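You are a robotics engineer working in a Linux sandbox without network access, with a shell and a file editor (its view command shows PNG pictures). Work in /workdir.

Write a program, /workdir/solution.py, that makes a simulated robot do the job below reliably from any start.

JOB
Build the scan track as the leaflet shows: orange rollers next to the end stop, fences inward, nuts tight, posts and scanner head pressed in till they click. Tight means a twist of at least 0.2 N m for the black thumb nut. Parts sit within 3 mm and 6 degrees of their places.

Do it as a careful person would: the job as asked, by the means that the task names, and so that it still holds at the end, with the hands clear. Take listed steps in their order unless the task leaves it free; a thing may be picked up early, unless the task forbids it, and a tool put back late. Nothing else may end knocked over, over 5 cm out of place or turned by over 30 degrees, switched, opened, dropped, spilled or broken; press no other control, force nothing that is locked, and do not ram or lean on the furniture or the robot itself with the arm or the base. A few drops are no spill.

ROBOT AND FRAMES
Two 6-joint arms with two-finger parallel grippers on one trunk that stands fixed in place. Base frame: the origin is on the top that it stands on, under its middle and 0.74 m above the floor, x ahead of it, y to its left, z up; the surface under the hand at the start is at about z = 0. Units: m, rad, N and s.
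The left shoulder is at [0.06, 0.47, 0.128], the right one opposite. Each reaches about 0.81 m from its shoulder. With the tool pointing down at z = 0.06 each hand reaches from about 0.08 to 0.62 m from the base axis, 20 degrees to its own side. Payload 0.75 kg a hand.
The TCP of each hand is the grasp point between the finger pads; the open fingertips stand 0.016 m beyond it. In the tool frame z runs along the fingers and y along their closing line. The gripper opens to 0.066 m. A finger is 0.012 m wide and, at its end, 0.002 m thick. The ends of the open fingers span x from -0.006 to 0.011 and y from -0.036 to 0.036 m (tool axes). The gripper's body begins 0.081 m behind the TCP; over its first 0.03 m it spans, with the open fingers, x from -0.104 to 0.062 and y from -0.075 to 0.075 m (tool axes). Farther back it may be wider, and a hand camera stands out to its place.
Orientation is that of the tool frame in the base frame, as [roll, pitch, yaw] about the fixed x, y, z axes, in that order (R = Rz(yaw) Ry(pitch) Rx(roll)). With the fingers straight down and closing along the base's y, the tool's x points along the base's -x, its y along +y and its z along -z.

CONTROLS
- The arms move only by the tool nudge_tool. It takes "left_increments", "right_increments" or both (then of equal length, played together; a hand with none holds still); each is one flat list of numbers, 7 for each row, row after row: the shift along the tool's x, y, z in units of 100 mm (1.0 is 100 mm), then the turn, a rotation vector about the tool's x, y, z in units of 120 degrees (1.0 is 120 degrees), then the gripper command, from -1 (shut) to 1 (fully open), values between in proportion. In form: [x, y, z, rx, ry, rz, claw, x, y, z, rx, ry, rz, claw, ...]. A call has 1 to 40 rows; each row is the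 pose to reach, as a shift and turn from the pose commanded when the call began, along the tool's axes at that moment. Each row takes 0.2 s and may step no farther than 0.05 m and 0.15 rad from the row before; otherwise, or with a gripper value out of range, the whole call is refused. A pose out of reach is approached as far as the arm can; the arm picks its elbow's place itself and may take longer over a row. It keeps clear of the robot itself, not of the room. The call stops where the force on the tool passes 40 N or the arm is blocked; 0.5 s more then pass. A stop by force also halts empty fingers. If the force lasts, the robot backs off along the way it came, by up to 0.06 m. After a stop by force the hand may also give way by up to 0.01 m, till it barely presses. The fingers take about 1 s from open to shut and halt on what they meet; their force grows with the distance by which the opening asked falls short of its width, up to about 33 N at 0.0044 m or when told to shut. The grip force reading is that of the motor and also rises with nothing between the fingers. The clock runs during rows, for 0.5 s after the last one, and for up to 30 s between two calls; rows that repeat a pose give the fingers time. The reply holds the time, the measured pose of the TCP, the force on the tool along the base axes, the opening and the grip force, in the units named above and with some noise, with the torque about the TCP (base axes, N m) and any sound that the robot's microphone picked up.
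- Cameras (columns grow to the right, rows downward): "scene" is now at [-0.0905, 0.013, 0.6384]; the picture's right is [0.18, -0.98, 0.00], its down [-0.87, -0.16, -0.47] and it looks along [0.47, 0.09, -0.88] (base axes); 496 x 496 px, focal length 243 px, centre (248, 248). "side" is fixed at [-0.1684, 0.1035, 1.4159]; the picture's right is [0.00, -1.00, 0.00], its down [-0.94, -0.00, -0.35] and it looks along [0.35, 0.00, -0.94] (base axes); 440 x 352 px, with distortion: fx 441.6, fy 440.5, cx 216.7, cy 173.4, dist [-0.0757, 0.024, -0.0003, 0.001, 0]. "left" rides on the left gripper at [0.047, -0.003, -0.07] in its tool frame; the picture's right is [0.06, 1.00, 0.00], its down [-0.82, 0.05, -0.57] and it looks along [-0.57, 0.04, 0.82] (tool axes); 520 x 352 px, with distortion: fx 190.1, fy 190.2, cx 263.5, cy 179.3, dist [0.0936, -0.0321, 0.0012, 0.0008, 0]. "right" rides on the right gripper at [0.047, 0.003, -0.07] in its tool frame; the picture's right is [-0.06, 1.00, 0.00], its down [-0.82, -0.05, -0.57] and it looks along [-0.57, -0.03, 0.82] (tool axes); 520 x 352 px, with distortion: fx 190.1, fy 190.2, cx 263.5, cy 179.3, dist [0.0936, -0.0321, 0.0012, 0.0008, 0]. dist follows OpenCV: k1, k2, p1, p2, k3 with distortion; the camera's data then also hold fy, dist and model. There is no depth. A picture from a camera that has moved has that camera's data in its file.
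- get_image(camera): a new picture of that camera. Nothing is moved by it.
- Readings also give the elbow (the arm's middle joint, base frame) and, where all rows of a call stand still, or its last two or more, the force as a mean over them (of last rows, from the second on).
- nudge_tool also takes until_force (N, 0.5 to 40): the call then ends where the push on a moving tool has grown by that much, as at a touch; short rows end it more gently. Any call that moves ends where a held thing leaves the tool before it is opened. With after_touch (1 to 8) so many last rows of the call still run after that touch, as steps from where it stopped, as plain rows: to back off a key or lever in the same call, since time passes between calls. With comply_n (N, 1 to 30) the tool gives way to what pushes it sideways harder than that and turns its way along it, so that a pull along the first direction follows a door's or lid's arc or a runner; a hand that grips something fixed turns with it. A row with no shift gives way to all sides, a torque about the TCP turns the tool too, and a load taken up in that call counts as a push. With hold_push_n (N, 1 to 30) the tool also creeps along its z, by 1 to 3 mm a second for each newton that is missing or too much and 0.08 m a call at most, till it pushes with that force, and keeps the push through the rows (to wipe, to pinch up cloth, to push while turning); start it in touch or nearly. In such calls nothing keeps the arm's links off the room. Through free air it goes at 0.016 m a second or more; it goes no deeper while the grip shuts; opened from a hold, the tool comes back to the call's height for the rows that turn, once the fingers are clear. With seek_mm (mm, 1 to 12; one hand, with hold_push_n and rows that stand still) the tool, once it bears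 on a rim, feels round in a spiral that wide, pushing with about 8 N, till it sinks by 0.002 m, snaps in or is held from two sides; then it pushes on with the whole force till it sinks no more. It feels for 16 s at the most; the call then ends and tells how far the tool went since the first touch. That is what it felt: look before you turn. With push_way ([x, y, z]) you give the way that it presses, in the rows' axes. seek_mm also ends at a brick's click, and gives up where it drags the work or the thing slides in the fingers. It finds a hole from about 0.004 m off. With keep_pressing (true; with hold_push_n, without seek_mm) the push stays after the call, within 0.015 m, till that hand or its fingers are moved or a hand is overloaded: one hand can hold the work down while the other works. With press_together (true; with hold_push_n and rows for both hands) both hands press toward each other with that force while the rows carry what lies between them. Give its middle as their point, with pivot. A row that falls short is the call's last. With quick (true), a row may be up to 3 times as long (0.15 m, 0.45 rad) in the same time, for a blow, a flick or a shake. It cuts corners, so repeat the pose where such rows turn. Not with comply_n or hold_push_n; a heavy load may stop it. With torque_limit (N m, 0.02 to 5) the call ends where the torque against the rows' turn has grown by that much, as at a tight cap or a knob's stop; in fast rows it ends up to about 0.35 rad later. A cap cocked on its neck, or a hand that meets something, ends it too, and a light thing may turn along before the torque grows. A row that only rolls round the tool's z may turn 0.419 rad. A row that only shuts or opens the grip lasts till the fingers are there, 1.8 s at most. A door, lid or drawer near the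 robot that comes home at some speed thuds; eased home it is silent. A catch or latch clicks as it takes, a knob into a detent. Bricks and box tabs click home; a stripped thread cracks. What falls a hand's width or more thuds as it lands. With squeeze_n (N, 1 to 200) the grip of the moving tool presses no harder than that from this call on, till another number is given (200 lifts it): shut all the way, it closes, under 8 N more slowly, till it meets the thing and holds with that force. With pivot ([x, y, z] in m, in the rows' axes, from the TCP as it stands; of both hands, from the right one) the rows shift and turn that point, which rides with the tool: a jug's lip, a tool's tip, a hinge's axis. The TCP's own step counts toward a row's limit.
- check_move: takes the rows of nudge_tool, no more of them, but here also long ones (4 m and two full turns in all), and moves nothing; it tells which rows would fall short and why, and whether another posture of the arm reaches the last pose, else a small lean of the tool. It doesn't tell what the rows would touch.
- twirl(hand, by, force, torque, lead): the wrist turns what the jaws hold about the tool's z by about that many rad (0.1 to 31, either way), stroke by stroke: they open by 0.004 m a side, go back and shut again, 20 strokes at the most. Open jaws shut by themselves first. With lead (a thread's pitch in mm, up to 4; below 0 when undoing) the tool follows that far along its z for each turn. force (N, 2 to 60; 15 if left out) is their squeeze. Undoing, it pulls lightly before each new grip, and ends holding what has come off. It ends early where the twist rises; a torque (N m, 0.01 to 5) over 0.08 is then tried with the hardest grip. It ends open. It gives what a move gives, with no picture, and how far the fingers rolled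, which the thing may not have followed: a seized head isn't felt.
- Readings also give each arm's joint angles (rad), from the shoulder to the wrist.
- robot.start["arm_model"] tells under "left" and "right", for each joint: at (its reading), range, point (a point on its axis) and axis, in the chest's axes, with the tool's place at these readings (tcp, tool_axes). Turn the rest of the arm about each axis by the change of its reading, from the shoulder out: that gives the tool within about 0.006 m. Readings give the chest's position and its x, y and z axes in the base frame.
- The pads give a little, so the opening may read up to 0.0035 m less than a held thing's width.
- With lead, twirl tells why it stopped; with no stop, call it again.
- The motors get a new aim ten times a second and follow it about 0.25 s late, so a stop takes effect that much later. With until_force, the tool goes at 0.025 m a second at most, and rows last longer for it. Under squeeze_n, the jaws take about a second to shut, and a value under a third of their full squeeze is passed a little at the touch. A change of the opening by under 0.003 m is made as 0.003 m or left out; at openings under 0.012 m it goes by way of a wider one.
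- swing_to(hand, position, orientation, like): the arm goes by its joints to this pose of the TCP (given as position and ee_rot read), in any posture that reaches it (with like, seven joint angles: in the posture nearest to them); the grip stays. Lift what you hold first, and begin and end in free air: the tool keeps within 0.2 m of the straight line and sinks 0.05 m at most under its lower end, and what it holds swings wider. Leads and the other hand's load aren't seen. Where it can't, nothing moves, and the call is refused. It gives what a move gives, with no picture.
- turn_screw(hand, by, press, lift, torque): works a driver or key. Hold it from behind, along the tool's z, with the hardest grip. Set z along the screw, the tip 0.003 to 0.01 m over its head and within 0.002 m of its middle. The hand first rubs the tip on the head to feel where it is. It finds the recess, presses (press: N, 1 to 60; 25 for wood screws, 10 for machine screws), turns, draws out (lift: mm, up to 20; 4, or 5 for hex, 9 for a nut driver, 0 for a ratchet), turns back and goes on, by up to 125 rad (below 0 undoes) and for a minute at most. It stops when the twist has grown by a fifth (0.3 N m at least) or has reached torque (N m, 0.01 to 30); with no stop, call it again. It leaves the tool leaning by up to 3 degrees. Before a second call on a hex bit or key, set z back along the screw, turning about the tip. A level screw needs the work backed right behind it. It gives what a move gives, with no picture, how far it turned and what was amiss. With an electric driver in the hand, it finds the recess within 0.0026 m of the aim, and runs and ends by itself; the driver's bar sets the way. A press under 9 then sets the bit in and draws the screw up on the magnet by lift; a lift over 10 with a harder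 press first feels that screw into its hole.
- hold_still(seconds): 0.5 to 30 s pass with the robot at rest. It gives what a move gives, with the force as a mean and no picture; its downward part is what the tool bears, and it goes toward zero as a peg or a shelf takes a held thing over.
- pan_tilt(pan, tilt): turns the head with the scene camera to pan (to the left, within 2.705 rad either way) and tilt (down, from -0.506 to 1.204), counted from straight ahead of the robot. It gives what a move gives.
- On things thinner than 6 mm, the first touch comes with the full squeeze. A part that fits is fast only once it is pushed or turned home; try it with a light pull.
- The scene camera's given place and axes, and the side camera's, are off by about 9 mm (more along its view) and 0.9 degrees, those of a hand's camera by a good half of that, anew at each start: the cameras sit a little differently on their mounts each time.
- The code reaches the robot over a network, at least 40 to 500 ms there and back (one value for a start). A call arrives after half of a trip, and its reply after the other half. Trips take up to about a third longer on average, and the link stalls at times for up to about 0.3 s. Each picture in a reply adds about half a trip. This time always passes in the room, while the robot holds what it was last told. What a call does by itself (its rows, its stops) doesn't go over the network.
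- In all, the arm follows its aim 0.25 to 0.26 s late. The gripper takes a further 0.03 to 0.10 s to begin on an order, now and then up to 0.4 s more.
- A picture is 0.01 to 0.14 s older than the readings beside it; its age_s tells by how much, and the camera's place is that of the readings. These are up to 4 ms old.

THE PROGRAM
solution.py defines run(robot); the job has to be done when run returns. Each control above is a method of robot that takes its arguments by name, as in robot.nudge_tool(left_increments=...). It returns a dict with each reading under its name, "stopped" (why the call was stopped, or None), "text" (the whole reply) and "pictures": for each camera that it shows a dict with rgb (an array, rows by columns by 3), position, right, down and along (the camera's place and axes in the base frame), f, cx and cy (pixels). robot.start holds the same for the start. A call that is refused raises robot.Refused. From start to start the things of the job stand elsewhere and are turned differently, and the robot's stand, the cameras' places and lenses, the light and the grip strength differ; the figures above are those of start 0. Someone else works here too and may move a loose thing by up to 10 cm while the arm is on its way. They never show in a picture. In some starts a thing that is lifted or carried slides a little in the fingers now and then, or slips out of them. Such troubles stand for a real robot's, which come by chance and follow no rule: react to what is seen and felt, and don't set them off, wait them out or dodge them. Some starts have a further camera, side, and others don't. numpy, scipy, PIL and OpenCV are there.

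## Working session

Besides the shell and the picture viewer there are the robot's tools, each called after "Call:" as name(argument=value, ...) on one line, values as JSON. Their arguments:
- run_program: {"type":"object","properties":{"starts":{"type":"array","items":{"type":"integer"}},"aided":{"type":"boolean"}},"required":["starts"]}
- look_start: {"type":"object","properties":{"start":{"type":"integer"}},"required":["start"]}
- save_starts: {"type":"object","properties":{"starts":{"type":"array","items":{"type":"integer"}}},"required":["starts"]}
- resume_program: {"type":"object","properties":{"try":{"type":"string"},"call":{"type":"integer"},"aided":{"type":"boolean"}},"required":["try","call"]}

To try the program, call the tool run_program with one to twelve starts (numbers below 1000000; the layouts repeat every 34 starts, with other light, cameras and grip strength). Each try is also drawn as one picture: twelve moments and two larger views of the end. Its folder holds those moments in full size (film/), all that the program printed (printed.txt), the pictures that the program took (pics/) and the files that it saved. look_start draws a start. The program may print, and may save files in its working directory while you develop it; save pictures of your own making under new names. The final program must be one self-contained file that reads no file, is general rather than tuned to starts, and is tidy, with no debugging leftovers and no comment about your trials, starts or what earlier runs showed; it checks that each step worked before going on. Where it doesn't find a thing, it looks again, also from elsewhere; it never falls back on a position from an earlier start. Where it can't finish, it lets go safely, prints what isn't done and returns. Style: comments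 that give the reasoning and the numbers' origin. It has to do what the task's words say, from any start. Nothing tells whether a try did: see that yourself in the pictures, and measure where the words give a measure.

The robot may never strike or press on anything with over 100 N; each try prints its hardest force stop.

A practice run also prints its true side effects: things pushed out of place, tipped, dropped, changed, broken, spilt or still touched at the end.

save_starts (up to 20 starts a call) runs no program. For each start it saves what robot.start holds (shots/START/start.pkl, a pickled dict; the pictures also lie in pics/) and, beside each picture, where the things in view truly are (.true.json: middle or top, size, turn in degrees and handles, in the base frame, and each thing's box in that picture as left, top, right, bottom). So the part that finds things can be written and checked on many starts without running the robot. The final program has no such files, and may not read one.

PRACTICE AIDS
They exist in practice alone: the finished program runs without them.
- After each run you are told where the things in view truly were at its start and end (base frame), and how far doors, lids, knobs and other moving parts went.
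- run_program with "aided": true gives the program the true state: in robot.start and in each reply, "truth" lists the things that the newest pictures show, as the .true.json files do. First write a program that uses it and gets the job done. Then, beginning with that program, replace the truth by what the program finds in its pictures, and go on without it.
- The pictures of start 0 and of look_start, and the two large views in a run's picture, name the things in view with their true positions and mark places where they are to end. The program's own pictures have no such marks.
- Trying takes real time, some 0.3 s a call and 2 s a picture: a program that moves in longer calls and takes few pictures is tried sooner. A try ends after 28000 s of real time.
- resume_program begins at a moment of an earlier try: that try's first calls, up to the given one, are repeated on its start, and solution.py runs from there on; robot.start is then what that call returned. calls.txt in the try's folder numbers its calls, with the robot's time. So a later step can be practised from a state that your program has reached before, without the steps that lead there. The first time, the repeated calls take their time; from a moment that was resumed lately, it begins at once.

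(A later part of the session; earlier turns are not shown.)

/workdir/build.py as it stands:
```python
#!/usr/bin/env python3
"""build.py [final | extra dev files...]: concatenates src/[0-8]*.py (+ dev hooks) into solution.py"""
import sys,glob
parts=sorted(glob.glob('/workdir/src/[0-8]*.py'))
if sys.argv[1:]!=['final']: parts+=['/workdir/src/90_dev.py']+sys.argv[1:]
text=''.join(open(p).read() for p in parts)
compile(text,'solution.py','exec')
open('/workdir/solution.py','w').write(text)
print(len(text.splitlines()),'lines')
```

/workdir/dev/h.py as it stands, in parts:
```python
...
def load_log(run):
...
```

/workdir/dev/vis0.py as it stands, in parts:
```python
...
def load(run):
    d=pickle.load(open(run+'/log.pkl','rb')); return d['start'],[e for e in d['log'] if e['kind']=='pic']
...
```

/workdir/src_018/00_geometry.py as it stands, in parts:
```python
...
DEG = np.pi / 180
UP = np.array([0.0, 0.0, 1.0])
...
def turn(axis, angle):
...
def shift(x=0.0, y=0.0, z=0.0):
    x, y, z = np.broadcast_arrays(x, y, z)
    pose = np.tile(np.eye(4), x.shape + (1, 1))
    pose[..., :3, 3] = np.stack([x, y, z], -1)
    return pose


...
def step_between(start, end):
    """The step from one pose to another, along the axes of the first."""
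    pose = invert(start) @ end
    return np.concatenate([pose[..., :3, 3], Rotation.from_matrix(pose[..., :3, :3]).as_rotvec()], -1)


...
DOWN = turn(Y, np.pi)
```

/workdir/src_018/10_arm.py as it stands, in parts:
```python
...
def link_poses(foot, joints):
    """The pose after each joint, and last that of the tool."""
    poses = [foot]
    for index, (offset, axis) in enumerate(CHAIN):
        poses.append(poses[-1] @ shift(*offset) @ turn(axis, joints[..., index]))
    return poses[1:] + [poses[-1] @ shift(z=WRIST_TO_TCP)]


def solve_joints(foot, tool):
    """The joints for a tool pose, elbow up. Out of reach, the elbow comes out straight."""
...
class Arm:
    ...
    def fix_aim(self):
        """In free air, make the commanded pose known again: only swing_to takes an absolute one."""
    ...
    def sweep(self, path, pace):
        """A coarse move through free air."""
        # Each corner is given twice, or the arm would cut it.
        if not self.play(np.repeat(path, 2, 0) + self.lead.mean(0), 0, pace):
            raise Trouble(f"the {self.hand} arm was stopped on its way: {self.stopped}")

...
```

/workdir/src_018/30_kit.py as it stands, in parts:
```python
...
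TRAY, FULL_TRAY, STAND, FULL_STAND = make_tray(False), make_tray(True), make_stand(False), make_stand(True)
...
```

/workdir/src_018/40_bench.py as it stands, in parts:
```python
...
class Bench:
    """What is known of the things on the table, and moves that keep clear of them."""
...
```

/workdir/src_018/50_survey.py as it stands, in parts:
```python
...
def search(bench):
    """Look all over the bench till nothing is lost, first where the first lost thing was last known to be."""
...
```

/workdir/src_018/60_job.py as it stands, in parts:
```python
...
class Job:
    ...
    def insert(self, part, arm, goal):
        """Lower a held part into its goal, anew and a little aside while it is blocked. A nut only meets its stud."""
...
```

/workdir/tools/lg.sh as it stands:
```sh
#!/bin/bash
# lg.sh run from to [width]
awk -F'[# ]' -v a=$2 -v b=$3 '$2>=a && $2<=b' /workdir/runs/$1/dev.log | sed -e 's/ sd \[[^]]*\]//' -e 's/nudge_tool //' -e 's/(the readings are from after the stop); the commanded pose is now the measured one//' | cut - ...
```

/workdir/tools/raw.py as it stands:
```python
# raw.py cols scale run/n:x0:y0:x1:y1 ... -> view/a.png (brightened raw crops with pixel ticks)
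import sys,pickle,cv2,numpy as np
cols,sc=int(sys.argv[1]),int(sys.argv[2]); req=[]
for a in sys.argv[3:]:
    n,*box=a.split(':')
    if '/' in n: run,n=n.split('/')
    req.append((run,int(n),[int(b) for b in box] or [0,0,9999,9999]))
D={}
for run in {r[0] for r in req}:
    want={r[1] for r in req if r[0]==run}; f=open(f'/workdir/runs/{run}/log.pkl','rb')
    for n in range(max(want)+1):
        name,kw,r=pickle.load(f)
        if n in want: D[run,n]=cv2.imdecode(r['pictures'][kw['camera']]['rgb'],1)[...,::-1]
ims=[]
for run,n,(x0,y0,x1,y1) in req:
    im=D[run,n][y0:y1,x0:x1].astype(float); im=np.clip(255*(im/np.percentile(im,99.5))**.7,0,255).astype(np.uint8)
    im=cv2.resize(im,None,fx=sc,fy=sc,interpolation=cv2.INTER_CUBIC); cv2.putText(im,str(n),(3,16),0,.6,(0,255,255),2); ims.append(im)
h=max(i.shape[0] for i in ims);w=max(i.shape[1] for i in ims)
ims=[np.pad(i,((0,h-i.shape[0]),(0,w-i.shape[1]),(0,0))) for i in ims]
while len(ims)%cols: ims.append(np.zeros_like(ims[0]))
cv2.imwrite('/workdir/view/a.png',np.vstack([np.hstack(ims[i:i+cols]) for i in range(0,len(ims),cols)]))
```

```bash
cd /workdir && python3 tools/raw.py 3 1 018_start7/884 886 888 018_start32/940 942 944 018_start27/997 1011 1013 2>&1 | tail -1; tools/lg.sh 018_start27 990 1016 200
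```

```text
KeyError: 'camera'
#991   fit frame (359.7 -45.9 5.0|yaw -89.5 tilt 0.1) moved [0.4 0.3 -0.2|-0.0 -0.0 0.0] score 0.37 [0.37 0.39 0.47] col 0.09
#991   fit beam (360.6 -30.6 147.7|yaw 0.5 tilt 0.4) moved [0.9 0.3 0.6|0.0 -0.5 -0.0] score 0.46 [0.46 0.47 0.62] col 0.61
#991   misfit 0.9 1.6
#991 RESULT beam [0.9 0.3 0.6|0.0 -0.5 -0.0]
#991 CHECKPOINT scanner head real 2256 s
#991 PLAN scanner head right cost 1.1 final True (469.5 -384.2 39.0|yaw 89.1 tilt 170.1) (359.4 -31.6 181.9|yaw -119.5 tilt 170.1)
#993   fit stand (469.6 -385.0 0.7|yaw -1.0 tilt 0.1) moved [0.1 -0.0 0.6|-0.0 -0.0 -0.1] score 0.46 [0.46 0.49 0.51] col 0.44
#993   fit scanner head (469.4 -386.0 19.5|yaw -1.0 tilt 0.1) moved [-0.2 -1.0 -1.2|0.1 -0.0 -0.0] score 0.58 [0.58 0.66 0.7 ] col 0.99
#995   fit stand (469.6 -383.9 0.9|yaw -1.0 tilt 0.3) moved [-0.0 1.1 0.2|-0.4 -0.0 0.0] score 0.47 [0.47 0.52 0.49] col 0.30
#995   fit scanner head (469.5 -386.9 18.9|yaw -1.0 tilt 0.3) moved [0.1 -2.1 -0.8|-0.1 -0.0 -0.0] score 0.39 [0.39 0.54 0.67] col 0.91
#995   fit scanner head (469.3 -388.1 17.9|yaw -1.0 tilt 1.3) moved [-0.0 -3.3 -1.8|-1.1 0.2 -0.1] score 0.42 [0.42 0.54 0.66] col 0.92
#996   pick 24 [ 1.38 -0.58  1.25] [0.5 0.8 1.3]
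#997   pick 10 [-0.21  1.04 -0.07] [0.5 0.3 1.5]
#998   pick 0 [-0.36 -0.73  0.62] [-0.3  0.3  2.2]
#999   closed 43.7 29.2 [-1.2 -0.4 1.7|0.2 0.0 0.2] [-0.95  0.13  1.26]
#1000 STOPPED stopped in row 3 (right hand): the force on the tool passed its limit at 48 N 
#1000 TROUBLE the scanner head could not be lifted: stopped in row 3 (right hand): the force on the tool passed its limit at 48 N 
#1001 STOPPED stopped in row 3 (right hand): the force on the tool passed its limit at 48 N 
#1001 SET DOWN scanner head cost 7.0 (469.5 -386.9 18.9|yaw -1.0 tilt 0.3)
#1003 STOPPED stopped in row 14 (right hand): the held thing left the tool; the commanded pose is now the measured one
#1003 TROUBLE setting down the right arm was stopped on its way: stopped in row 14 (right hand): the held thing left the tool; the commanded pose is now the measured one
#1010   fit scanner head (470.7 -384.4 18.9|yaw -1.0 tilt 1.8) moved [1.2 2.5 0.1|-0.8 1.4 0.0] score 0.22 [0.37 0.22 0.29] col 0.00
#1010   detect scanner head 1
#1012   fit scanner head (471.0 -388.8 18.7|yaw -1.0 tilt 2.3) moved [1.5 -1.8 -0.1|1.2 2.2 0.0] score 0.21 [0.35 0.21 0.28] col 0.00
#1012   detect scanner head 1
#1014   fit scanner head (467.3 -384.7 19.7|yaw -1.0 tilt 2.0) moved [-2.2 2.2 0.8|-0.6 -1.7 0.0] score 0.18 [0.25 0.18 0.27] col 0.00
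#1014   detect scanner head 1
```

```bash
cd /workdir && python3 tools/raw.py 3 1 018_start7/884 886 888 018_start32/940 942 944 018_start27/995 1010 1012 && echo ok
```

```text
ok
```

View /workdir/view/a.png

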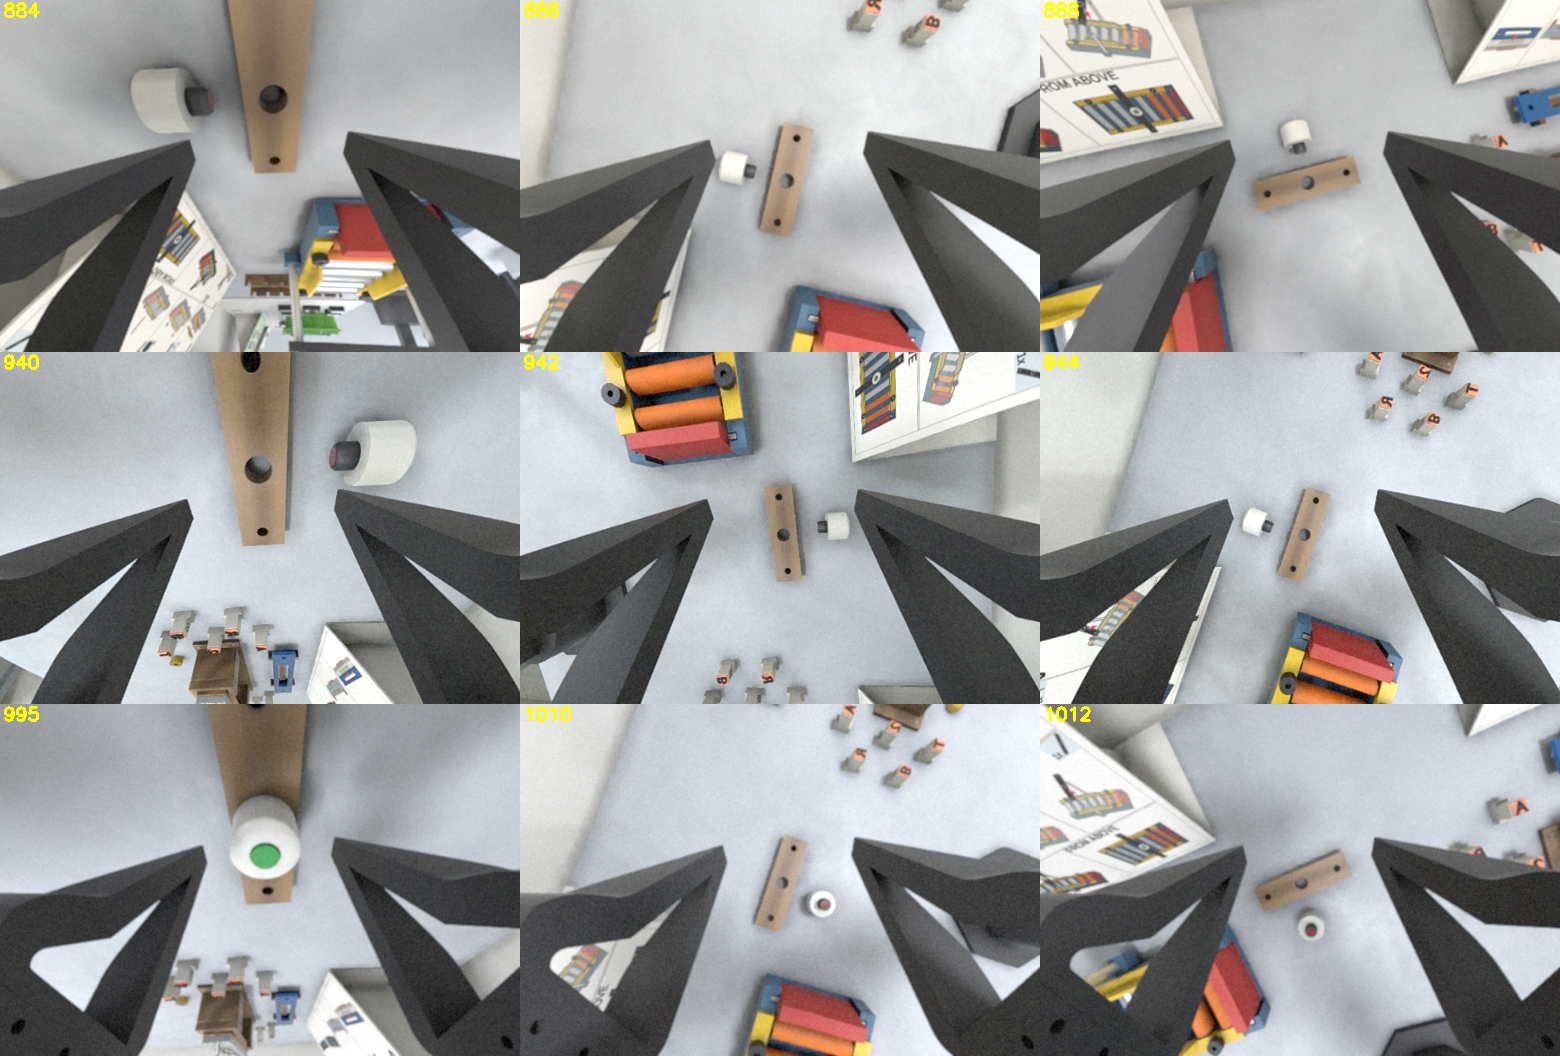

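```bash
cd /workdir && for r in runs/01[578]_*; do awk -v r=$r '/CHECKPOINT scanner|PLAN scanner/{f=1} f&&/PLAN/{p=$0} f&&/closed/{c=$0; getline; print substr(r,6), substr(p,19,75), "|", c, "|", substr($0,1,50)}' $r/dev.log; done | cut -c1-230; grep -n "fit stand" runs/018_start7/dev.log | cut -c1-60; grep -n "fit stand" runs/018_start32/dev.log | cut -c1-60
```

```text
015_start0 head right cost 12.1 final True (465.8 -183.3 37.0|yaw -104.3 tilt 134.8) ( | #815   closed 40.3 33.2 [-0.7 0.3 -0.1|0.1 -0.3 -0.2] [-1.88 -1.05  0.79] | #816   lifted 40.3 [ 0.1 -0.4 -2.4]
017_start10 head right cost 10.1 final True (417.7 -185.5 38.4|yaw -105.4 tilt 140.0) ( | #858   closed 40.3 27.9 [-2.0 0.2 0.6|-0.2 0.0 -0.7] [-2.86 -1.54  0.73] | #859   lifted 40.3 [-0.1 -0.7 -3. ]
017_start26 head right cost 3.9 final True (468.6 -278.8 38.8|yaw -89.8 tilt 155.2) (33 | #837   closed 40.8 24.1 [-0.6 0.2 0.2|-0.1 -0.0 0.1] [ 0.38 -0.2   2.48] | #838   lifted 40.8 [ 0.4 -0.7 -4.4]
017_start26 head left cost 0.1 final True (328.8 62.5 195.6|yaw 173.5 tilt 174.9) (329. | #862   closed 40.5 24.3 [-0.7 0.3 1.3|-0.2 0.1 -0.2] [-0.79  0.6   1.13] | #863   lifted 40.5 [-2.5  5.2 -2.8]
017_start3 head right cost 2.6 final True (420.9 -281.7 39.6|yaw -89.7 tilt 160.2) (29 | #845   closed 40.7 33.0 [-1.1 0.4 -0.5|0.2 -0.0 -0.1] [ 0.33 -0.29  3.21] | #846   lifted 40.7 [-0.5 -1.  -3.6]
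017_start50 head right cost 15.6 final True (466.6 -186.2 37.9|yaw -105.3 tilt 130.3) ( | #927   closed 45.4 22.9 [0.3 1.0 1.1|-0.1 0.1 -0.1] [-5.15 -2.2   2.45] | #928   lifted 40.4 [ 0.   0.2 -2.5]
017_start50 head right cost 15.9 final True (465.2 -181.1 38.0|yaw -31.0 tilt 130.1) (3 | #964   closed 40.2 23.3 [1.4 -0.8 -0.9|0.1 0.3 0.1] [ 0.96  0.15 -0.64] | #965   lifted 40.2 [ 0.1  0.8 -3.1]
017_start9 head right cost 0.0 final True (362.6 -332.1 40.8|yaw -90.2 tilt 179.7) (23 | #858   closed 40.9 25.0 [-0.6 -0.3 -0.0|-0.0 -0.3 0.1] [ 1.72 -0.14  3.05] | #859   lifted 40.9 [-0.3 -0.3 -2.6]
018_start14 head right cost 1.1 final True (469.4 -382.1 39.0|yaw -90.2 tilt 170.2) (34 | #832   closed 40.7 33.5 [-0.8 0.0 0.2|-0.3 -0.2 -0.1] [0.98 0.13 2.5 ] | #833   lifted 40.7 [-0.2 -0.2 -2.7]
018_start24 head right cost 16.6 final True (470.3 -182.9 37.6|yaw -75.0 tilt 130.1) (3 | #857   closed 45.8 33.1 [0.8 -0.9 0.4|0.3 -0.1 0.3] [1.77 0.5  1.4 ] | #858   lifted 40.3 [ 2.4  0.1 -3.2]
018_start27 head right cost 1.1 final True (469.5 -384.2 39.0|yaw 89.1 tilt 170.1) (359 | #999   closed 43.7 29.2 [-1.2 -0.4 1.7|0.2 0.0 0.2] [-0.95  0.13  1.26] | #1000 STOPPED nudge_tool stopped in row 3 (right h
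018_start30 head right cost 5.4 final True (468.1 -283.6 39.0|yaw -89.9 tilt 155.0) (33 | #864   closed 43.7 32.9 [0.4 0.3 1.0|0.4 0.1 0.3] [-1.67 -0.98  2.29] | #865 STOPPED nudge_tool stopped in row 4 (right ha
018_start30 head right cost 7.6 final True (466.7 -279.0 38.5|yaw 104.9 tilt 150.2) (33 | #893   closed 45.1 33.0 [-0.4 -1.2 0.7|0.4 -0.2 0.2] [1.98 3.19 6.51] | #894   lifted 40.3 [-0.2 -0.4 -2. ]
018_start33 head right cost 8.6 final True (510.6 -229.6 33.1|yaw 166.7 tilt 144.7) (30 | #907   closed 40.3 33.3 [-0.8 0.7 1.8|-0.0 -0.3 -0.1] [-1.83 -1.36  0.89] | #908   lifted 40.3 [-0.5  0.6 -3.2]
018_start35  head left cost 9.0 final True (466.6 -75.9 37.9|yaw 105.4 tilt 144.9) (207 | #1636   closed 45.7 32.6 [0.6 -0.8 0.7|0.1 -0.0 0.1] [-2.99  3.61  3.22] | #1637   lifted 40.3 [ 0.7 -0.2 -1.8]
018_start4 head right cost 2.2 final True (467.7 -330.6 39.8|yaw -90.2 tilt 165.0) (35 | #871   closed 40.7 32.5 [0.3 0.3 0.5|0.0 -0.2 -0.4] [ 0.33 -0.25  3.5 ] | #872   lifted 40.7 [-0.4 -0.6 -2.9]
018_start65 head right cost 7.7 final True (472.2 -280.6 38.9|yaw -75.2 tilt 150.1) (35 | #919   closed 45.8 29.2 [-0.7 -0.8 2.0|0.3 -0.1 0.0] [3.48 0.01 2.97] | #920   lifted 40.2 [ 0.3  1.4 -3.1]
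018_start87 head left cost 9.5 final True (420.5 -126.3 38.3|yaw 105.1 tilt 145.2) (181 | #841   closed 45.5 32.2 [-0.1 -0.7 0.6|0.2 0.2 0.2] [-3.16  5.3   4.14] | #842   lifted 45.5 [ 11.9 -20.5 -30.7]
018_start87 head left cost 9.0 final True (421.1 -126.2 38.4|yaw 104.9 tilt 140.0) (181 | #880   closed 41.6 33.6 [-0.4 -2.1 0.2|0.3 0.4 0.4] [-3.45  7.31  3.94] | #881   lifted 40.3 [ 1.3 -1.  -2.5]
517:#744   fit stand (466.1 -333.3 0.6|yaw -0.5 tilt 0.3) mo
520:#746   fit stand (466.2 -333.5 0.1|yaw -0.7 tilt 0.4) mo
560:#793   fit stand (465.7 -333.2 0.2|yaw -0.8 tilt 0.3) mo
563:#795   fit stand (465.7 -333.3 -0.0|yaw -0.8 tilt 0.3) m
647:#884   fit stand (466.4 -333.9 -0.2|yaw -0.7 tilt 0.2) m
601:#817   fit stand (469.6 -384.5 0.5|yaw -0.5 tilt 0.1) mo
604:#819   fit stand (469.6 -384.3 0.6|yaw -0.6 tilt 0.1) mo
650:#865   fit stand (469.6 -384.3 0.4|yaw -0.5 tilt 0.1) mo
652:#867   fit stand (469.6 -384.0 0.3|yaw -0.5 tilt 0.0) mo
719:#940   fit stand (469.6 -384.9 0.1|yaw -0.7 tilt 0.0) mo
```

```bash
cd /workdir && tools/lg.sh 018_start65 925 972 170 | grep -v "fit frame"; echo; tools/lg.sh 018_start14 845 886 170 | grep -v "fit frame"
```

```text
#926   over [ 1.41 -0.18 -1.03] [-0.6 -0.1 -3.4]
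#927   down 16.5 [-0.5  -0.31 15.91] [4.7 9.  0.9]
#928   down 12.5 [-0.9  -0.69 14.72] [2.4 4.4 0.1]
#929   down 8.5 [-0.54 -0.7  12.5 ] [3.4 7.2 3.4]
#930   down 4.5 [-0.54 -0.51  9.7 ] [1.6 0.8 5.5]
#931   down 0.5 [-0.29  0.16  6.5 ] [ 0.5  1.4 10. ]
#932   fit beam (358.0 73.8 146.7|yaw 0.8 tilt 0.3) moved [-0.5 0.5 0.3|-0.1 -0.1 -0.3] score 0.35 [0.35 0.53 0.54] col 0.29
#932   fit scanner head (357.8 73.7 169.7|yaw 46.3 tilt 1.6) moved [-0.0 0.0 0.4|0.1 -1.0 0.0] score 0.46 [0.55 0.46 0.39] col 0.45
#932   fit scanner head (357.8 73.7 169.7|yaw 46.3 tilt 1.6) moved [-0.0 0.0 0.4|0.1 -1.0 -0.0] score 0.46 [0.55 0.46 0.39] col 0.45
#932   misfit 0.4 7.0
#937   fit beam (356.5 73.7 146.7|yaw 1.1 tilt 0.5) moved [-1.5 -0.4 -0.0|-0.2 0.1 0.2] score 0.39 [0.39 0.55 0.57] col 0.21
#937   fit scanner head (357.8 74.1 168.1|yaw 1.1 tilt 0.6) moved [1.3 0.2 -1.0|0.0 0.2 -0.0] score 0.64 [0.64 0.67 0.57] col 0.77
#937   misfit 1.3 5.5
#937 RESULT scanner head [1.3 0.2 5.5|0.0 0.2 -0.0]
#937 PLAN scanner head left cost 0.5 final False (362.6 72.0 214.8|yaw 151.2 tilt 170.0) None
#940   fit beam (356.9 74.2 147.3|yaw 0.6 tilt 0.8) moved [1.1 0.2 0.5|-0.3 0.0 -0.1] score 0.23 [0.23 0.46 0.36] col 0.39
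#940   fit scanner head (357.4 74.2 168.8|yaw 0.7 tilt 0.7) moved [0.2 -0.1 0.5|0.1 0.2 -0.0] score 0.55 [0.55 0.59 0.57] col 0.98
#942   fit beam (357.0 74.2 147.5|yaw 0.6 tilt 0.8) moved [0.9 0.3 0.7|-0.3 0.0 -0.1] score 0.33 [0.33 0.43 0.43] col 0.40
#942   fit scanner head (357.3 74.2 169.0|yaw 0.6 tilt 0.7) moved [0.2 -0.2 -0.5|0.2 0.2 -0.0] score 0.51 [0.51 0.52 0.55] col 0.89
#943   pick 24 [ 0.23 -0.33  1.87] [-0.3 -0.8  1.9]
#944   pick 10 [-0.02  0.23 -0.56] [ 3.4 -5.3  2.6]
#945   pick 0 [ 0.77 -1.26  2.32] [ 0.6 -3.1  9.1]
#946   press [-0.19  0.5   0.12] [ 1.8 -5.2  4.6] 25.8
#947   press [-0.29  0.5   0.12] [ 2.52 -4.06  7.17] 25.8
#948   press [-1.08  1.1  -0.21] [ 2.21 -3.02  9.96] 25.8
#949   press [-2.86  2.42 -1.05] [ 0.59 -1.31 10.52] 25.8
#950   press [-4.54  3.12 -3.4 ] [-0.67  1.29 13.37] 26.0
#950 TROUBLE the scanner head did not click
#951 TEXT heard: snap
#954 PLAN scanner head left cost 0.8 final False (357.6 76.8 214.4|yaw -104.4 tilt 169.2) None
#956   fit beam (356.8 73.4 146.0|yaw 0.8 tilt 0.6) moved [-0.1 0.1 -1.5|0.1 -0.2 0.1] score 0.55 [0.55 0.59 0.5 ] col 0.55
#956   fit scanner head (355.2 73.7 165.6|yaw 0.8 tilt 0.9) moved [-1.6 0.1 -1.8|-0.3 0.1 -0.0] score 0.60 [0.64 0.6  0.51] col 1.00
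#958   fit beam (356.5 73.5 146.3|yaw 0.8 tilt 0.2) moved [-0.1 -1.0 0.5|0.5 -0.2 0.1] score 0.52 [0.64 0.52 0.63] col 0.37
#958   fit scanner head (355.2 74.1 165.1|yaw 0.8 tilt 0.3) moved [-1.2 0.5 -0.8|-0.2 -0.0 -0.0] score 0.48 [0.62 0.48 0.6 ] col 0.94
#959   pick 24 [ 0.29 -0.15 -1.3 ] [ 5.2 -4.8  2.6]
#960   pick 10 [-1.25 -0.13  0.4 ] [ 4.3 -4.7  2.4]
#962   pick 0 [ 0.53 -0.46  2.36] [ 2.3 -1.8 10.4]
#963   press [-0.29  0.3   0.01] [ 4.1 -5.8  4.3] 26.0
#964   press [-0.39  0.5   0.15] [ 2.97 -4.06  7.7 ] 26.0
#965   press [-0.17  1.49 -0.31] [ 1.36 -2.55 10.32] 26.0
#966   press [-0.17  1.88 -0.39] [ 1.26 -3.28 14.25] 26.0
#967   press [-0.05  2.77 -0.64] [ 0.8  -3.54 17.04] 26.0
#968   press [-0.13  4.46 -0.7 ] [ 0.91 -2.8  20.92] 26.2
#969   press [-0.13  4.66 -0.77] [-1.23 -2.17 25.3 ] 26.2
#970   press [-0.12  4.96 -0.77] [-0.85 -2.94 28.41] 26.2
#971   press [-0.12  5.05 -0.44] [-0.98 -3.07 32.96] 26.4
#971 TROUBLE the scanner head did not click

#848   fit beam (346.6 -23.7 145.9|yaw -2.0 tilt 0.3) moved [0.3 -0.2 -0.1|0.0 -0.0 -0.0] score 0.53 [0.67 0.53 0.55] col 0.60
#848   fit scanner head (347.3 -24.0 168.2|yaw -2.0 tilt 0.0) moved [0.8 -0.1 -0.3|-0.2 0.2 0.0] score 0.65 [0.71 0.65 0.63] col 0.86
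#848   misfit 0.8 6.3
#848 RESULT scanner head [0.8 -0.1 6.2|-0.2 0.2 0.0]
#848 PLAN scanner head right cost 1.2 final False (349.3 -20.9 215.2|yaw -122.1 tilt 165.0) None
#850   fit beam (347.4 -23.6 145.0|yaw -2.1 tilt 0.4) moved [1.4 0.5 -0.9|0.1 -0.1 -0.1] score 0.46 [0.59 0.46 0.55] col 0.75
#850   fit scanner head (347.0 -24.0 167.6|yaw -2.1 tilt 0.2) moved [-1.1 -0.2 0.3|-0.2 0.1 -0.0] score 0.68 [0.69 0.68 0.66] col 0.90
#852   fit beam (347.6 -23.8 145.4|yaw -2.0 tilt 0.4) moved [-0.1 -0.3 0.4|0.1 0.1 0.1] score 0.53 [0.54 0.53 0.55] col 0.65
#852   fit scanner head (346.9 -24.1 168.0|yaw -2.0 tilt 0.1) moved [-0.6 -0.2 0.1|-0.3 0.2 0.0] score 0.64 [0.69 0.64 0.61] col 0.83
#854   pick 24 [-0.51 -0.62 -0.01] [3.  5.  1.6]
#855   pick 10 [ 0.31  0.94 -1.11] [1.  1.7 2. ]
#857   pick 0 [0.71 0.94 2.91] [ 0.8  2.7 10.1]
#858   press [ 0.   -0.58  0.19] [3.9 5.5 4.6] 25.7
#859   press [-0.29 -1.07 -0.02] [3.29 5.89 7.08] 25.7
#860   press [-0.4  -1.67 -0.21] [1.92 4.02 7.84] 25.7
#861   press [-1.3  -2.66 -0.8 ] [ 1.41  3.76 11.51] 25.7
#862   press [-1.5  -2.86 -1.  ] [ 1.06  3.05 14.65] 25.7
#863   press [-2.31 -4.45 -1.48] [-0.32  1.   16.93] 25.9
#863 TROUBLE the scanner head did not click
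#867 PLAN scanner head right cost 2.1 final False (349.3 -23.8 215.3|yaw -167.2 tilt 159.7) None
#869   fit beam (347.8 -24.2 146.0|yaw -2.1 tilt 0.6) moved [-0.1 0.3 0.5|0.2 -0.0 0.1] score 0.36 [0.36 0.63 0.45] col 0.20
#869   fit scanner head (346.7 -25.8 166.2|yaw -2.2 tilt 1.3) moved [-1.0 -1.4 -2.4|0.6 -0.3 -0.0] score 0.51 [0.53 0.51 0.57] col 0.94
#871   fit beam (347.1 -24.2 146.0|yaw -2.1 tilt 0.8) moved [-0.6 -0.6 0.1|0.2 -0.1 -0.0] score 0.39 [0.39 0.6  0.47] col 0.27
#871   fit scanner head (346.6 -25.6 166.4|yaw -2.2 tilt 1.6) moved [-0.4 -1.1 0.2|0.7 -0.3 -0.0] score 0.43 [0.48 0.43 0.47] col 0.84
#872   pick 24 [-0.09 -0.04 -2.13] [3.8 6.8 2.3]
#874   pick 10 [0.68 0.08 1.76] [-2.2 -5.4 -2.7]
#876   pick 0 [ 0.43 -0.85  3.11] [-0.3 -1.4  9.5]
#877   press [-0.09 -0.78  0.38] [1.8 5.7 5.7] 26.0
#878   press [-0.01 -2.06  0.18] [3.63 4.51 8.05] 26.0
#879   press [-0.43 -2.54 -0.03] [ 3.56  3.05 11.23] 26.1
#880   press [-1.75 -3.33 -0.51] [ 1.62 -1.9  13.76] 26.1
#881   press [-1.97 -3.62 -0.61] [ 3.   -1.52 17.62] 26.1
#882   press [-1.79 -4.11 -0.91] [ 4.08 -0.21 22.02] 26.3
#883   press [-2.32 -4.38 -2.5 ] [ 4.14 -1.83 23.51] 26.3
#884 TEXT heard: snap
#884   press [-2.03 -4.87 -2.7 ] [ 3.64 -3.15 30.88] 26.3
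```

```bash
cd /workdir
tools/lg.sh 018_start12 545 582 190 | grep -v "fit frame"; echo; tools/lg.sh 018_start12 660 684 190| grep -v "fit frame"; grep CHECKP runs/018_start35/dev.log | tr '\n' ' ' | sed 's/CHECKPOINT//g; s/real [0-9]* s//g'
```

```text
#546   fit nut (-1.9 -316.5 -1.3|yaw -119.2 tilt 0.0) moved [-0.4 -0.1 -0.3|0.0 -0.0 0.0] score 0.61 [0.61 0.65 0.62] col 1.00
#547   pick 24 [1.28 0.54 0.94] [-0.5 -0.5  2.3]
#548   pick 10 [ 0.41 -0.23  0.22] [ 0.2 -0.1  1.5]
#549   pick 0 [-0.83  0.65  0.73] [-0.6 -1.   1. ]
#550   closed 23.0 29.6 [-0.7 0.6 -0.2|-0.1 0.1 0.1] [-0.6   0.56  3.65]
#551   lifted 23.0 [ 0.3 -0.1 -2. ]
#553   fit nut (295.6 -99.1 83.0|yaw 176.1 tilt 1.2) moved [-0.1 -0.6 0.6|-0.1 1.0 0.0] score 0.53 [0.53 0.6  0.52] col 0.80
#557 STOPPED stopped in row 2 (right hand): the force on the tool passed its limit at 40 N 
#557 TROUBLE the right hand met something: stopped in row 2 (right hand): the force on the tool passed its limit at 40 N 
#558 SET DOWN nut cost 1.2 (375.0 -100.0 0.0|yaw 0.0 tilt 0.0)
#562   fit nut (375.6 -98.4 25.7|yaw 0.4 tilt 2.7) moved [-0.2 -0.0 -0.6|-0.3 -2.4 -0.0] score 0.52 [0.63 0.52 0.63] col 0.85
#566   over [-0.76  1.51 -0.5 ] [ 3.   3.3 -0.1]
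#567   down 0.0 [ 0.04 -1.47  0.48] [0.6 0.7 4.6]
#568   down -4.0 [ 1.08 -0.51  0.38] [-2.3 -1.7  8.5]
#572 PLAN nut right cost 6.6 final True (175.5 -366.1 19.9|yaw -113.3 tilt 180.0) (297.8 -99.3 70.8|yaw -3.8 tilt 180.0)
#574   fit nut (175.8 -365.3 -1.0|yaw 156.7 tilt 0.0) moved [0.0 -0.9 -0.9|0.0 0.0 0.0] score 0.59 [0.66 0.59 0.57] col 1.00
#576   fit nut (175.8 -365.3 -1.0|yaw 156.7 tilt 0.0) moved [0.0 0.1 0.1|0.0 -0.0 0.0] score 0.61 [0.65 0.61 0.63] col 1.00
#577   pick 24 [ 0.56 -0.44  0.39] [-0.4 -0.2  1.8]
#578 TEXT right hand out of reach, approached as far as the arm can: row 1 (row 1: the arm would meet the robot's body; short by 0.006 m and 0.0 rad)
#578 TROUBLE the right hand met something: out of reach
#582 PLAN nut right cost 7.9 final True (375.0 -100.0 20.0|yaw 180.0 tilt 180.0) (297.8 -99.3 70.8|yaw -3.8 tilt 180.0)

#660   tighten -1.780 0.49 23.3
#664 CHECKPOINT nut real 1495 s
#664 PLAN nut right cost 12.0 final True (175.8 -365.3 19.0|yaw -113.3 tilt 180.0) (145.3 -89.8 71.2|yaw 25.9 tilt 179.9)
#667   fit nut (175.6 -365.4 -1.7|yaw 156.7 tilt 0.0) moved [0.1 0.1 -0.7|-0.0 0.0 0.0] score 0.57 [0.66 0.57 0.56] col 1.00
#670   fit nut (175.9 -365.2 -1.3|yaw 156.7 tilt 0.1) moved [-0.1 -0.3 0.4|0.0 -0.0 -0.0] score 0.60 [0.65 0.6  0.62] col 1.00
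#671   pick 24 [-0.51 -1.05 -1.02] [ 0.3 -0.5  0.8]
#672 TEXT right hand out of reach, approached as far as the arm can: row 1 (row 1: the arm would meet the robot's body; short by 0.006 m and 0.0 rad)
#672 TROUBLE the right hand met something: out of reach
#676 PLAN nut right cost 17.8 final True (175.9 -365.2 18.7|yaw -113.3 tilt 179.9) (145.3 -89.8 71.2|yaw 25.9 tilt 179.9)
#679   fit nut (175.6 -365.3 -1.5|yaw 156.7 tilt 0.1) moved [0.2 0.2 -0.1|0.0 0.0 0.0] score 0.57 [0.66 0.57 0.57] col 1.00
#681   fit nut (175.6 -365.1 -1.3|yaw 156.7 tilt 0.1) moved [0.0 -0.2 0.2|0.0 0.0 0.0] score 0.59 [0.63 0.59 0.61] col 1.00
#682   pick 24 [-0.14 -0.11  1.41] [-0.6  0.9  1.9]
#683 TEXT right hand out of reach, approached as far as the arm can: row 1 (row 1: the arm would meet the robot's body; short by 0.005 m and 0.0 rad)
#683 TROUBLE the right hand met something: out of reach
#44  steel roller  #67  steel roller  #102  steel roller  #128  steel roller  #162  steel roller  #186  orange roller  #210  orange roller  #234  end stop  #290  rail  #324  rail  #348  nut  #1266  nut  #1349  nut  #1429  nut  #1510  post  #1553  post  #1601  beam  #1627  scanner head  
```

```bash
cd /workdir && tools/lg.sh 018_start35 348 392 190 | grep -v "fit frame"; cat > /tmp/x.py <<'EOF'
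import sys; sys.path.insert(0,'/workdir/dev')
from h import *
def calls(run,a,b,hand):
    L=load_log(run)
    for n in range(a,b):
        name,kw,r=L[n]
        if isinstance(r,dict) and 'left_position' in r:
            rows=np.reshape(kw.get(hand+'_increments',[0]*7),(-1,7))
            print(n,name[:5],len(rows),r['t'],np.array(r[hand+'_position'])*1000,np.degrees(r[hand+'_joint angles']).round(1),'%.1f'%(1000*r[hand+'_finger_gap']),r[hand+'_contact_force'],r[hand+'_torque'],(r['stopped'] or '')[25:70],'last',rows[-1,:3]*100,rows[-1,3:6]*120)
        else: print(n,name)
calls(sys.argv[1],int(sys.argv[2]),int(sys.argv[3]),sys.argv[4])
EOF
cp /tmp/x.py tools/calls.py; python3 tools/calls.py 018_start12 551 560 right
```

```text
#348   fit rail (220.0 301.6 47.6|yaw 170.8 tilt 0.4) moved [-0.4 1.2 1.3|0.0 -0.2 -0.0] score 0.42 [0.42 0.7  0.59] col 0.93
#348   misfit 1.3 1.6
#348 RESULT rail [-0.4 1.2 1.3|0.0 -0.2 -0.0]
#348 CHECKPOINT nut real 859 s
#348 PLAN nut left cost 7.6 final True (240.4 35.6 19.8|yaw 52.9 tilt 180.0) (101.4 321.9 72.8|yaw 140.8 tilt 179.8)
#350   fit nut (239.5 33.1 -1.1|yaw -127.1 tilt 0.0) moved [2.6 0.7 -0.9|-0.0 0.0 -0.0] score 0.48 [0.48 0.58 0.51] col 0.92
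#352   fit nut (239.4 32.8 -0.6|yaw -127.1 tilt 0.0) moved [0.3 0.1 0.5|-0.0 -0.0 0.0] score 0.50 [0.5  0.6  0.54] col 0.88
#353   pick 24 [-0.41 -0.24 -0.73] [ 1.6 -0.6  2.5]
#354   pick 10 [ 1.3  -0.36 -0.25] [ 0.7 -0.7  1.1]
#355   pick 0 [-0.94 -0.36  0.75] [ 0.3 -1.2  1.7]
#356   closed 24.8 33.6 [-0.5 -0.8 0.0|-0.1 0.2 0.2] [0.14 0.79 2.93]
#357   lifted 24.8 [ 0.4  0.1 -2.2]
#359   fit nut (101.5 320.1 83.4|yaw -39.0 tilt 0.2) moved [0.1 1.3 1.1|0.5 0.8 0.0] score 0.45 [0.47 0.45 0.44] col 0.81
#362   over [-0.07 -0.55  0.66] [-0.3 -2.6 -0.1]
#363   down 8.5 [-0.12 -0.16  8.77] [ 0.1 -0.3  1.5]
#364   down 4.5 [ 0.05 -0.52  6.38] [-2.1  0.1 10.1]
#366   first turn 0.18 [-3.3  3.5  8.7] 0.08
#367   pull 3 4.5 [ 0.3  0.8 -1.7]
#371   fit nut (99.6 317.2 87.9|yaw -38.8 tilt 0.6) moved [-0.2 0.1 0.3|-0.1 0.1 -0.0] score 0.44 [0.48 0.44 0.47] col 0.73
#374   over [ 0.16  0.31 -1.38] [-0.8  0.7  0.2]
#375   down 8.5 [ 0.11 -0.27  8.73] [1.3 0.  1. ]
#376   down 4.5 [1.01 1.09 6.42] [-0.5  5.5 15.5]
#378   first turn 0.18 [-1.5 10.  10.2] 0.05
#379   pull 3 0.3 [  2.5  -4.4 -22. ]
#383 RESULT nut [-0.0 0.0 8.4|-0.0 0.0 0.0]
#383 PLAN nut left cost 4.8 final False (100.9 318.6 81.4|yaw -129.0 tilt 179.8) None
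#385   fit nut (100.5 322.0 58.5|yaw -8.9 tilt 0.2) moved [-0.1 2.4 -2.9|-0.0 -0.0 -0.0] score 0.49 [0.51 0.49 0.48] col 0.62
#387   fit nut (100.5 322.4 58.0|yaw -9.1 tilt 0.2) moved [-0.0 1.8 -3.2|0.0 -0.0 -0.0] score 0.57 [0.57 0.61 0.6 ] col 0.41
#388   pick 24 [-0.85  0.04 -0.05] [ 0.2 -0.1  1.4]
#389   pick 10 [-0.07 -0.62  0.26] [-1.2 -0.5  1.8]
#390   pick 0 [ 0.44  0.69 -0.51] [ 0.7 -0.3  1.6]
551 nudge 3 924.9 [   2.2 -317.2   43.1] [112.9 -25.7   0.  152.9  -2.3  52.6  20.8] 23.0 [0.3, -0.1, -2.0] [0.01, 0.02, -0.07]  last [ -7.74   1.08 -30.03] [-0.41 -1.81  0.31]
552 nudge 27 931.0 [ 298.  -102.9  101.3] [  58.2   18.4    0.    89.6   -2.7   71.7 -119. ] 23.0 [0.2, 0.3, 0.9] [-0.06, 0.03, -0.02]  last [-192.26 -312.58  -43.44] [ -1.02   3.24 -84.84]
553 get_image
554 nudge 3 933.1 [ 295.8 -104.9   86. ] [  57.9   19.7    0.    90.7   -1.8   70.7 -119.9] 23.0 [0.0, 0.6, 1.9] [-0.03, -0.04, 0.02]  last [-1.72  1.91 16.  ] [-0.77 -1.57 -0.06]
555 nudge 2 934.1 [ 299.7 -103.1   82. ] [  57.6   20.6    0.    90.1   -1.9   70.3 -120. ] 23.0 [-2.5, -3.6, -0.3] [-0.01, 0.02, -0.08]  last [ 5.96 -4.02  0.15] [0.64 0.88 0.03]
556 nudge 2 935.3 [ 300.6 -103.4   82.2] [  57.6   20.6    0.    90.1   -2.    70.3 -120. ] 23.0 [1.1, 2.8, -0.8] [0.04, 0.04, -0.04]  last [-1.44  3.57 -3.7 ] [0.25 0.25 0.07]
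557 nudge 2 936.4 [ 299.4 -103.8   78.5] [  57.7   20.5    0.    91.    -2.    69.3 -120. ] 23.3 [-2.0, -1.4, -0.2] [0.03, -0.02, 0.0] and): the force on the tool passed its limit  last [-2.73 -0.65  0.28] [ 0.04  0.12 -0.3 ]
558 nudge 3 937.7 [ 299.8 -102.9  103.6] [  57.7   18.8    0.    88.6   -2.    72.9 -120. ] 23.3 [-0.1, 0.7, -2.3] [0.03, -0.03, -0.04]  last [  2.07  -1.21 -34.79] [1.57 0.99 0.11]
559 swing 1 938.6 [ 300.  -103.3  102.2] [  57.7   18.8    0.    88.9   -2.1   72.6 -120. ] 23.3 [1.1, 2.7, -0.8] [-0.01, 0.03, -0.02]  last [0 0 0] [0 0 0]
```

```bash
cd /workdir && cat > dev/e_self.py <<'EOF'

def experiment(robot):
    bench = Bench(robot)
    out = {}
    for arm in bench.arms:
        arm.fix_aim(); arm.sweep([arm.parking], 1.0)
    arm = bench.arms[0]
    for bearing in (-40, -85):
        way = np.array([np.cos(bearing * DEG), np.sin(bearing * DEG), 0])
        def tool(r, z, yaw, tilt=0):
            return shift(*(arm.foot[:3, 3] * [1, 1, 0] + r * way + z * UP)) @ turn(Z, bearing * DEG) @ turn(Y, tilt * DEG) @ turn(Z, yaw * DEG) @ DOWN
        arm.sweep([solve_joints(arm.foot, tool(280, 230, 0))], 1.0)
        start = link_poses(arm.foot, arm.aim)[-1]
        radii = np.arange(230, 69, -5)
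        for z in (19, 45, 73, 130):
            for yaw in range(-150, 151, 30):
                yw = yaw + bearing * 0
                tools = np.array([tool(280, 230, yw / 2), tool(280, 230, yw), tool(260, z, yw)] + [tool(r, z, yw) for r in radii])
                steps = step_between(start, tools) / np.repeat([100, 120 * DEG], 3)
                try:
                    r = robot._r.check_move(left_increments=np.c_[steps, np.ones(len(steps))].ravel().tolist())
                    out[bearing, z, yaw] = r['text']
                except robot.Refused as e:
                    out[bearing, z, yaw] = 'REFUSED ' + str(e)
    pickle.dump(out, open('self.pkl', 'wb'))
    print(list(out.items())[0], r.keys())
EOF
python3 build.py dev/e_self.py
```

```text
2066 lines
```

Call:
run_program(starts=[0])

```text
start 0: the program ran to its end; ended at 23 s after 94 calls; force stops 0; side effects: none; picture: runs/019_start0/film.png
truly, at the start (base frame, m): track frame middle [0.235, 0.196, 0.03], turned -180.0 degrees; steel roller middle [0.278, 0.44, 0.024], turned 180.0 degrees; steel roller middle [0.368, 0.44, 0.024], turned 0.0 degrees; steel roller middle [0.416, 0.44, 0.024], turned 180.0 degrees; steel roller middle [0.506, 0.44, 0.024], turned 0.0 degrees; steel roller middle [0.554, 0.44, 0.024], turned 180.0 degrees; brake roller middle [0.322, 0.44, 0.024], turned 0.0 degrees; brake roller middle [0.46, 0.44, 0.024], turned 0.0 degrees; end stop middle [0.573, -0.184, 0.033], turned -1.0 degrees; guide rail middle [0.469, 0.107, 0.015], turned -86.0 degrees; guide rail middle [0.529, 0.113, 0.015], turned -88.0 degrees; arch beam middle [0.406, -0.198, 0.008], turned -84.0 degrees; black thumb nut middle [0.207, -0.054, 0.007], turned -62.0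 degrees; black thumb nut middle [0.205, -0.135, 0.007], turned 141.0 degrees; black thumb nut middle [0.348, -0.028, 0.007], turned 139.0 degrees; black thumb nut middle [0.267, -0.176, 0.007], turned 81.0 degrees
truly, at the end (base frame, m): track frame middle [0.235, 0.196, 0.03], turned -180.0 degrees; steel roller middle [0.278, 0.44, 0.024], turned 180.0 degrees; steel roller middle [0.368, 0.44, 0.024], turned 0.0 degrees; steel roller middle [0.416, 0.44, 0.024], turned 180.0 degrees; steel roller middle [0.506, 0.44, 0.024], turned 0.0 degrees; steel roller middle [0.554, 0.44, 0.024], turned 180.0 degrees; brake roller middle [0.322, 0.44, 0.024], turned 0.0 degrees; brake roller middle [0.46, 0.44, 0.024], turned 0.0 degrees; end stop middle [0.573, -0.184, 0.033], turned -1.0 degrees; guide rail middle [0.469, 0.107, 0.015], turned -86.0 degrees; guide rail middle [0.529, 0.113, 0.015], turned -88.0 degrees; arch beam middle [0.406, -0.198, 0.008], turned -84.0 degrees; black thumb nut middle [0.207, -0.054, 0.007], turned -62.0 degrees; black thumb nut middle [0.205, -0.135, 0.007], turned 141.0 degrees; black thumb nut middle [0.348, -0.028, 0.007], turned 139.0 degrees; black thumb nut middle [0.267, -0.176, 0.007], turned 81.0 degrees
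((-40, 19, -150), "left hand would fall short: row 19, 20, 21, 22, 23, 24, 25, 26, 27, 28, 29, 30, 31, 32, 33, 34, 35, 36 (row 19: the arm would meet the robot's body; short by 0.007 m and 0.0 rad; no clear posture reaches the last pose from here)") dict_keys(['stopped', 'text', 'left hand would fall short', 'pictures'])
```

```bash
cd /workdir && cat > /tmp/x.py <<'EOF'
import pickle,re,numpy as np
o=pickle.load(open('/workdir/runs/019_start0/self.pkl','rb')); radii=np.arange(230,69,-5)
for b in (-40,-85):
  for z in (19,45,73,130):
    row=[]
    for yaw in range(-150,151,30):
        t=o[b,z,yaw]; m=re.search(r'\(row (\d+): ([^;]*); short by ([\d.]+)',t)
        row.append('%3d%s'%(radii[int(m[1])-4]+1000*float(m[3]),'b' if 'body' in m[2] else '?') if m and int(m[1])>3 else t[:20])
    print(b,z,*row)
print({re.search(r'\(row (\d+): ([^;]*)',t)[2] for t in o.values() if 'row' in t})
EOF
python3 /tmp/x.py
```

```text
-40 19 162b 183b 178b 182b 158b 136b 163b 182b 178b 182b 157b
-40 45 156b 178b 174b 176b 149b 129b 155b 177b 174b 177b 151b
-40 73 144b 162b 164b 162b 142b 124b 147b 163b 164b 161b 139b
-40 130  74b  87b  93b  93b  81b every row is in reac  80b  91b  93b  90b  75b
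-85 19 154b 169b 169b 173b 161b 134b 155b 169b 169b 173b 160b
-85 45 148b 165b 168b 170b 158b 131b 147b 166b 168b 170b 157b
-85 73 134b 149b 157b 157b 145b 122b 135b 151b 157b 157b 144b
-85 130  73b  87b  92b  93b  82b every row is in reac  79b  91b  93b  90b  75bTraceback (most recent call last):
  File "/tmp/x.py", line 10, in <module>
    print({re.search(r'\(row (\d+): ([^;]*)',t)[2] for t in o.values() if 'row' in t})
           ~~~~~~~~~~~~~~~~~~~~~~~~~~~~~~~~~~~~^^^
TypeError: 'NoneType' object is not subscriptable
```

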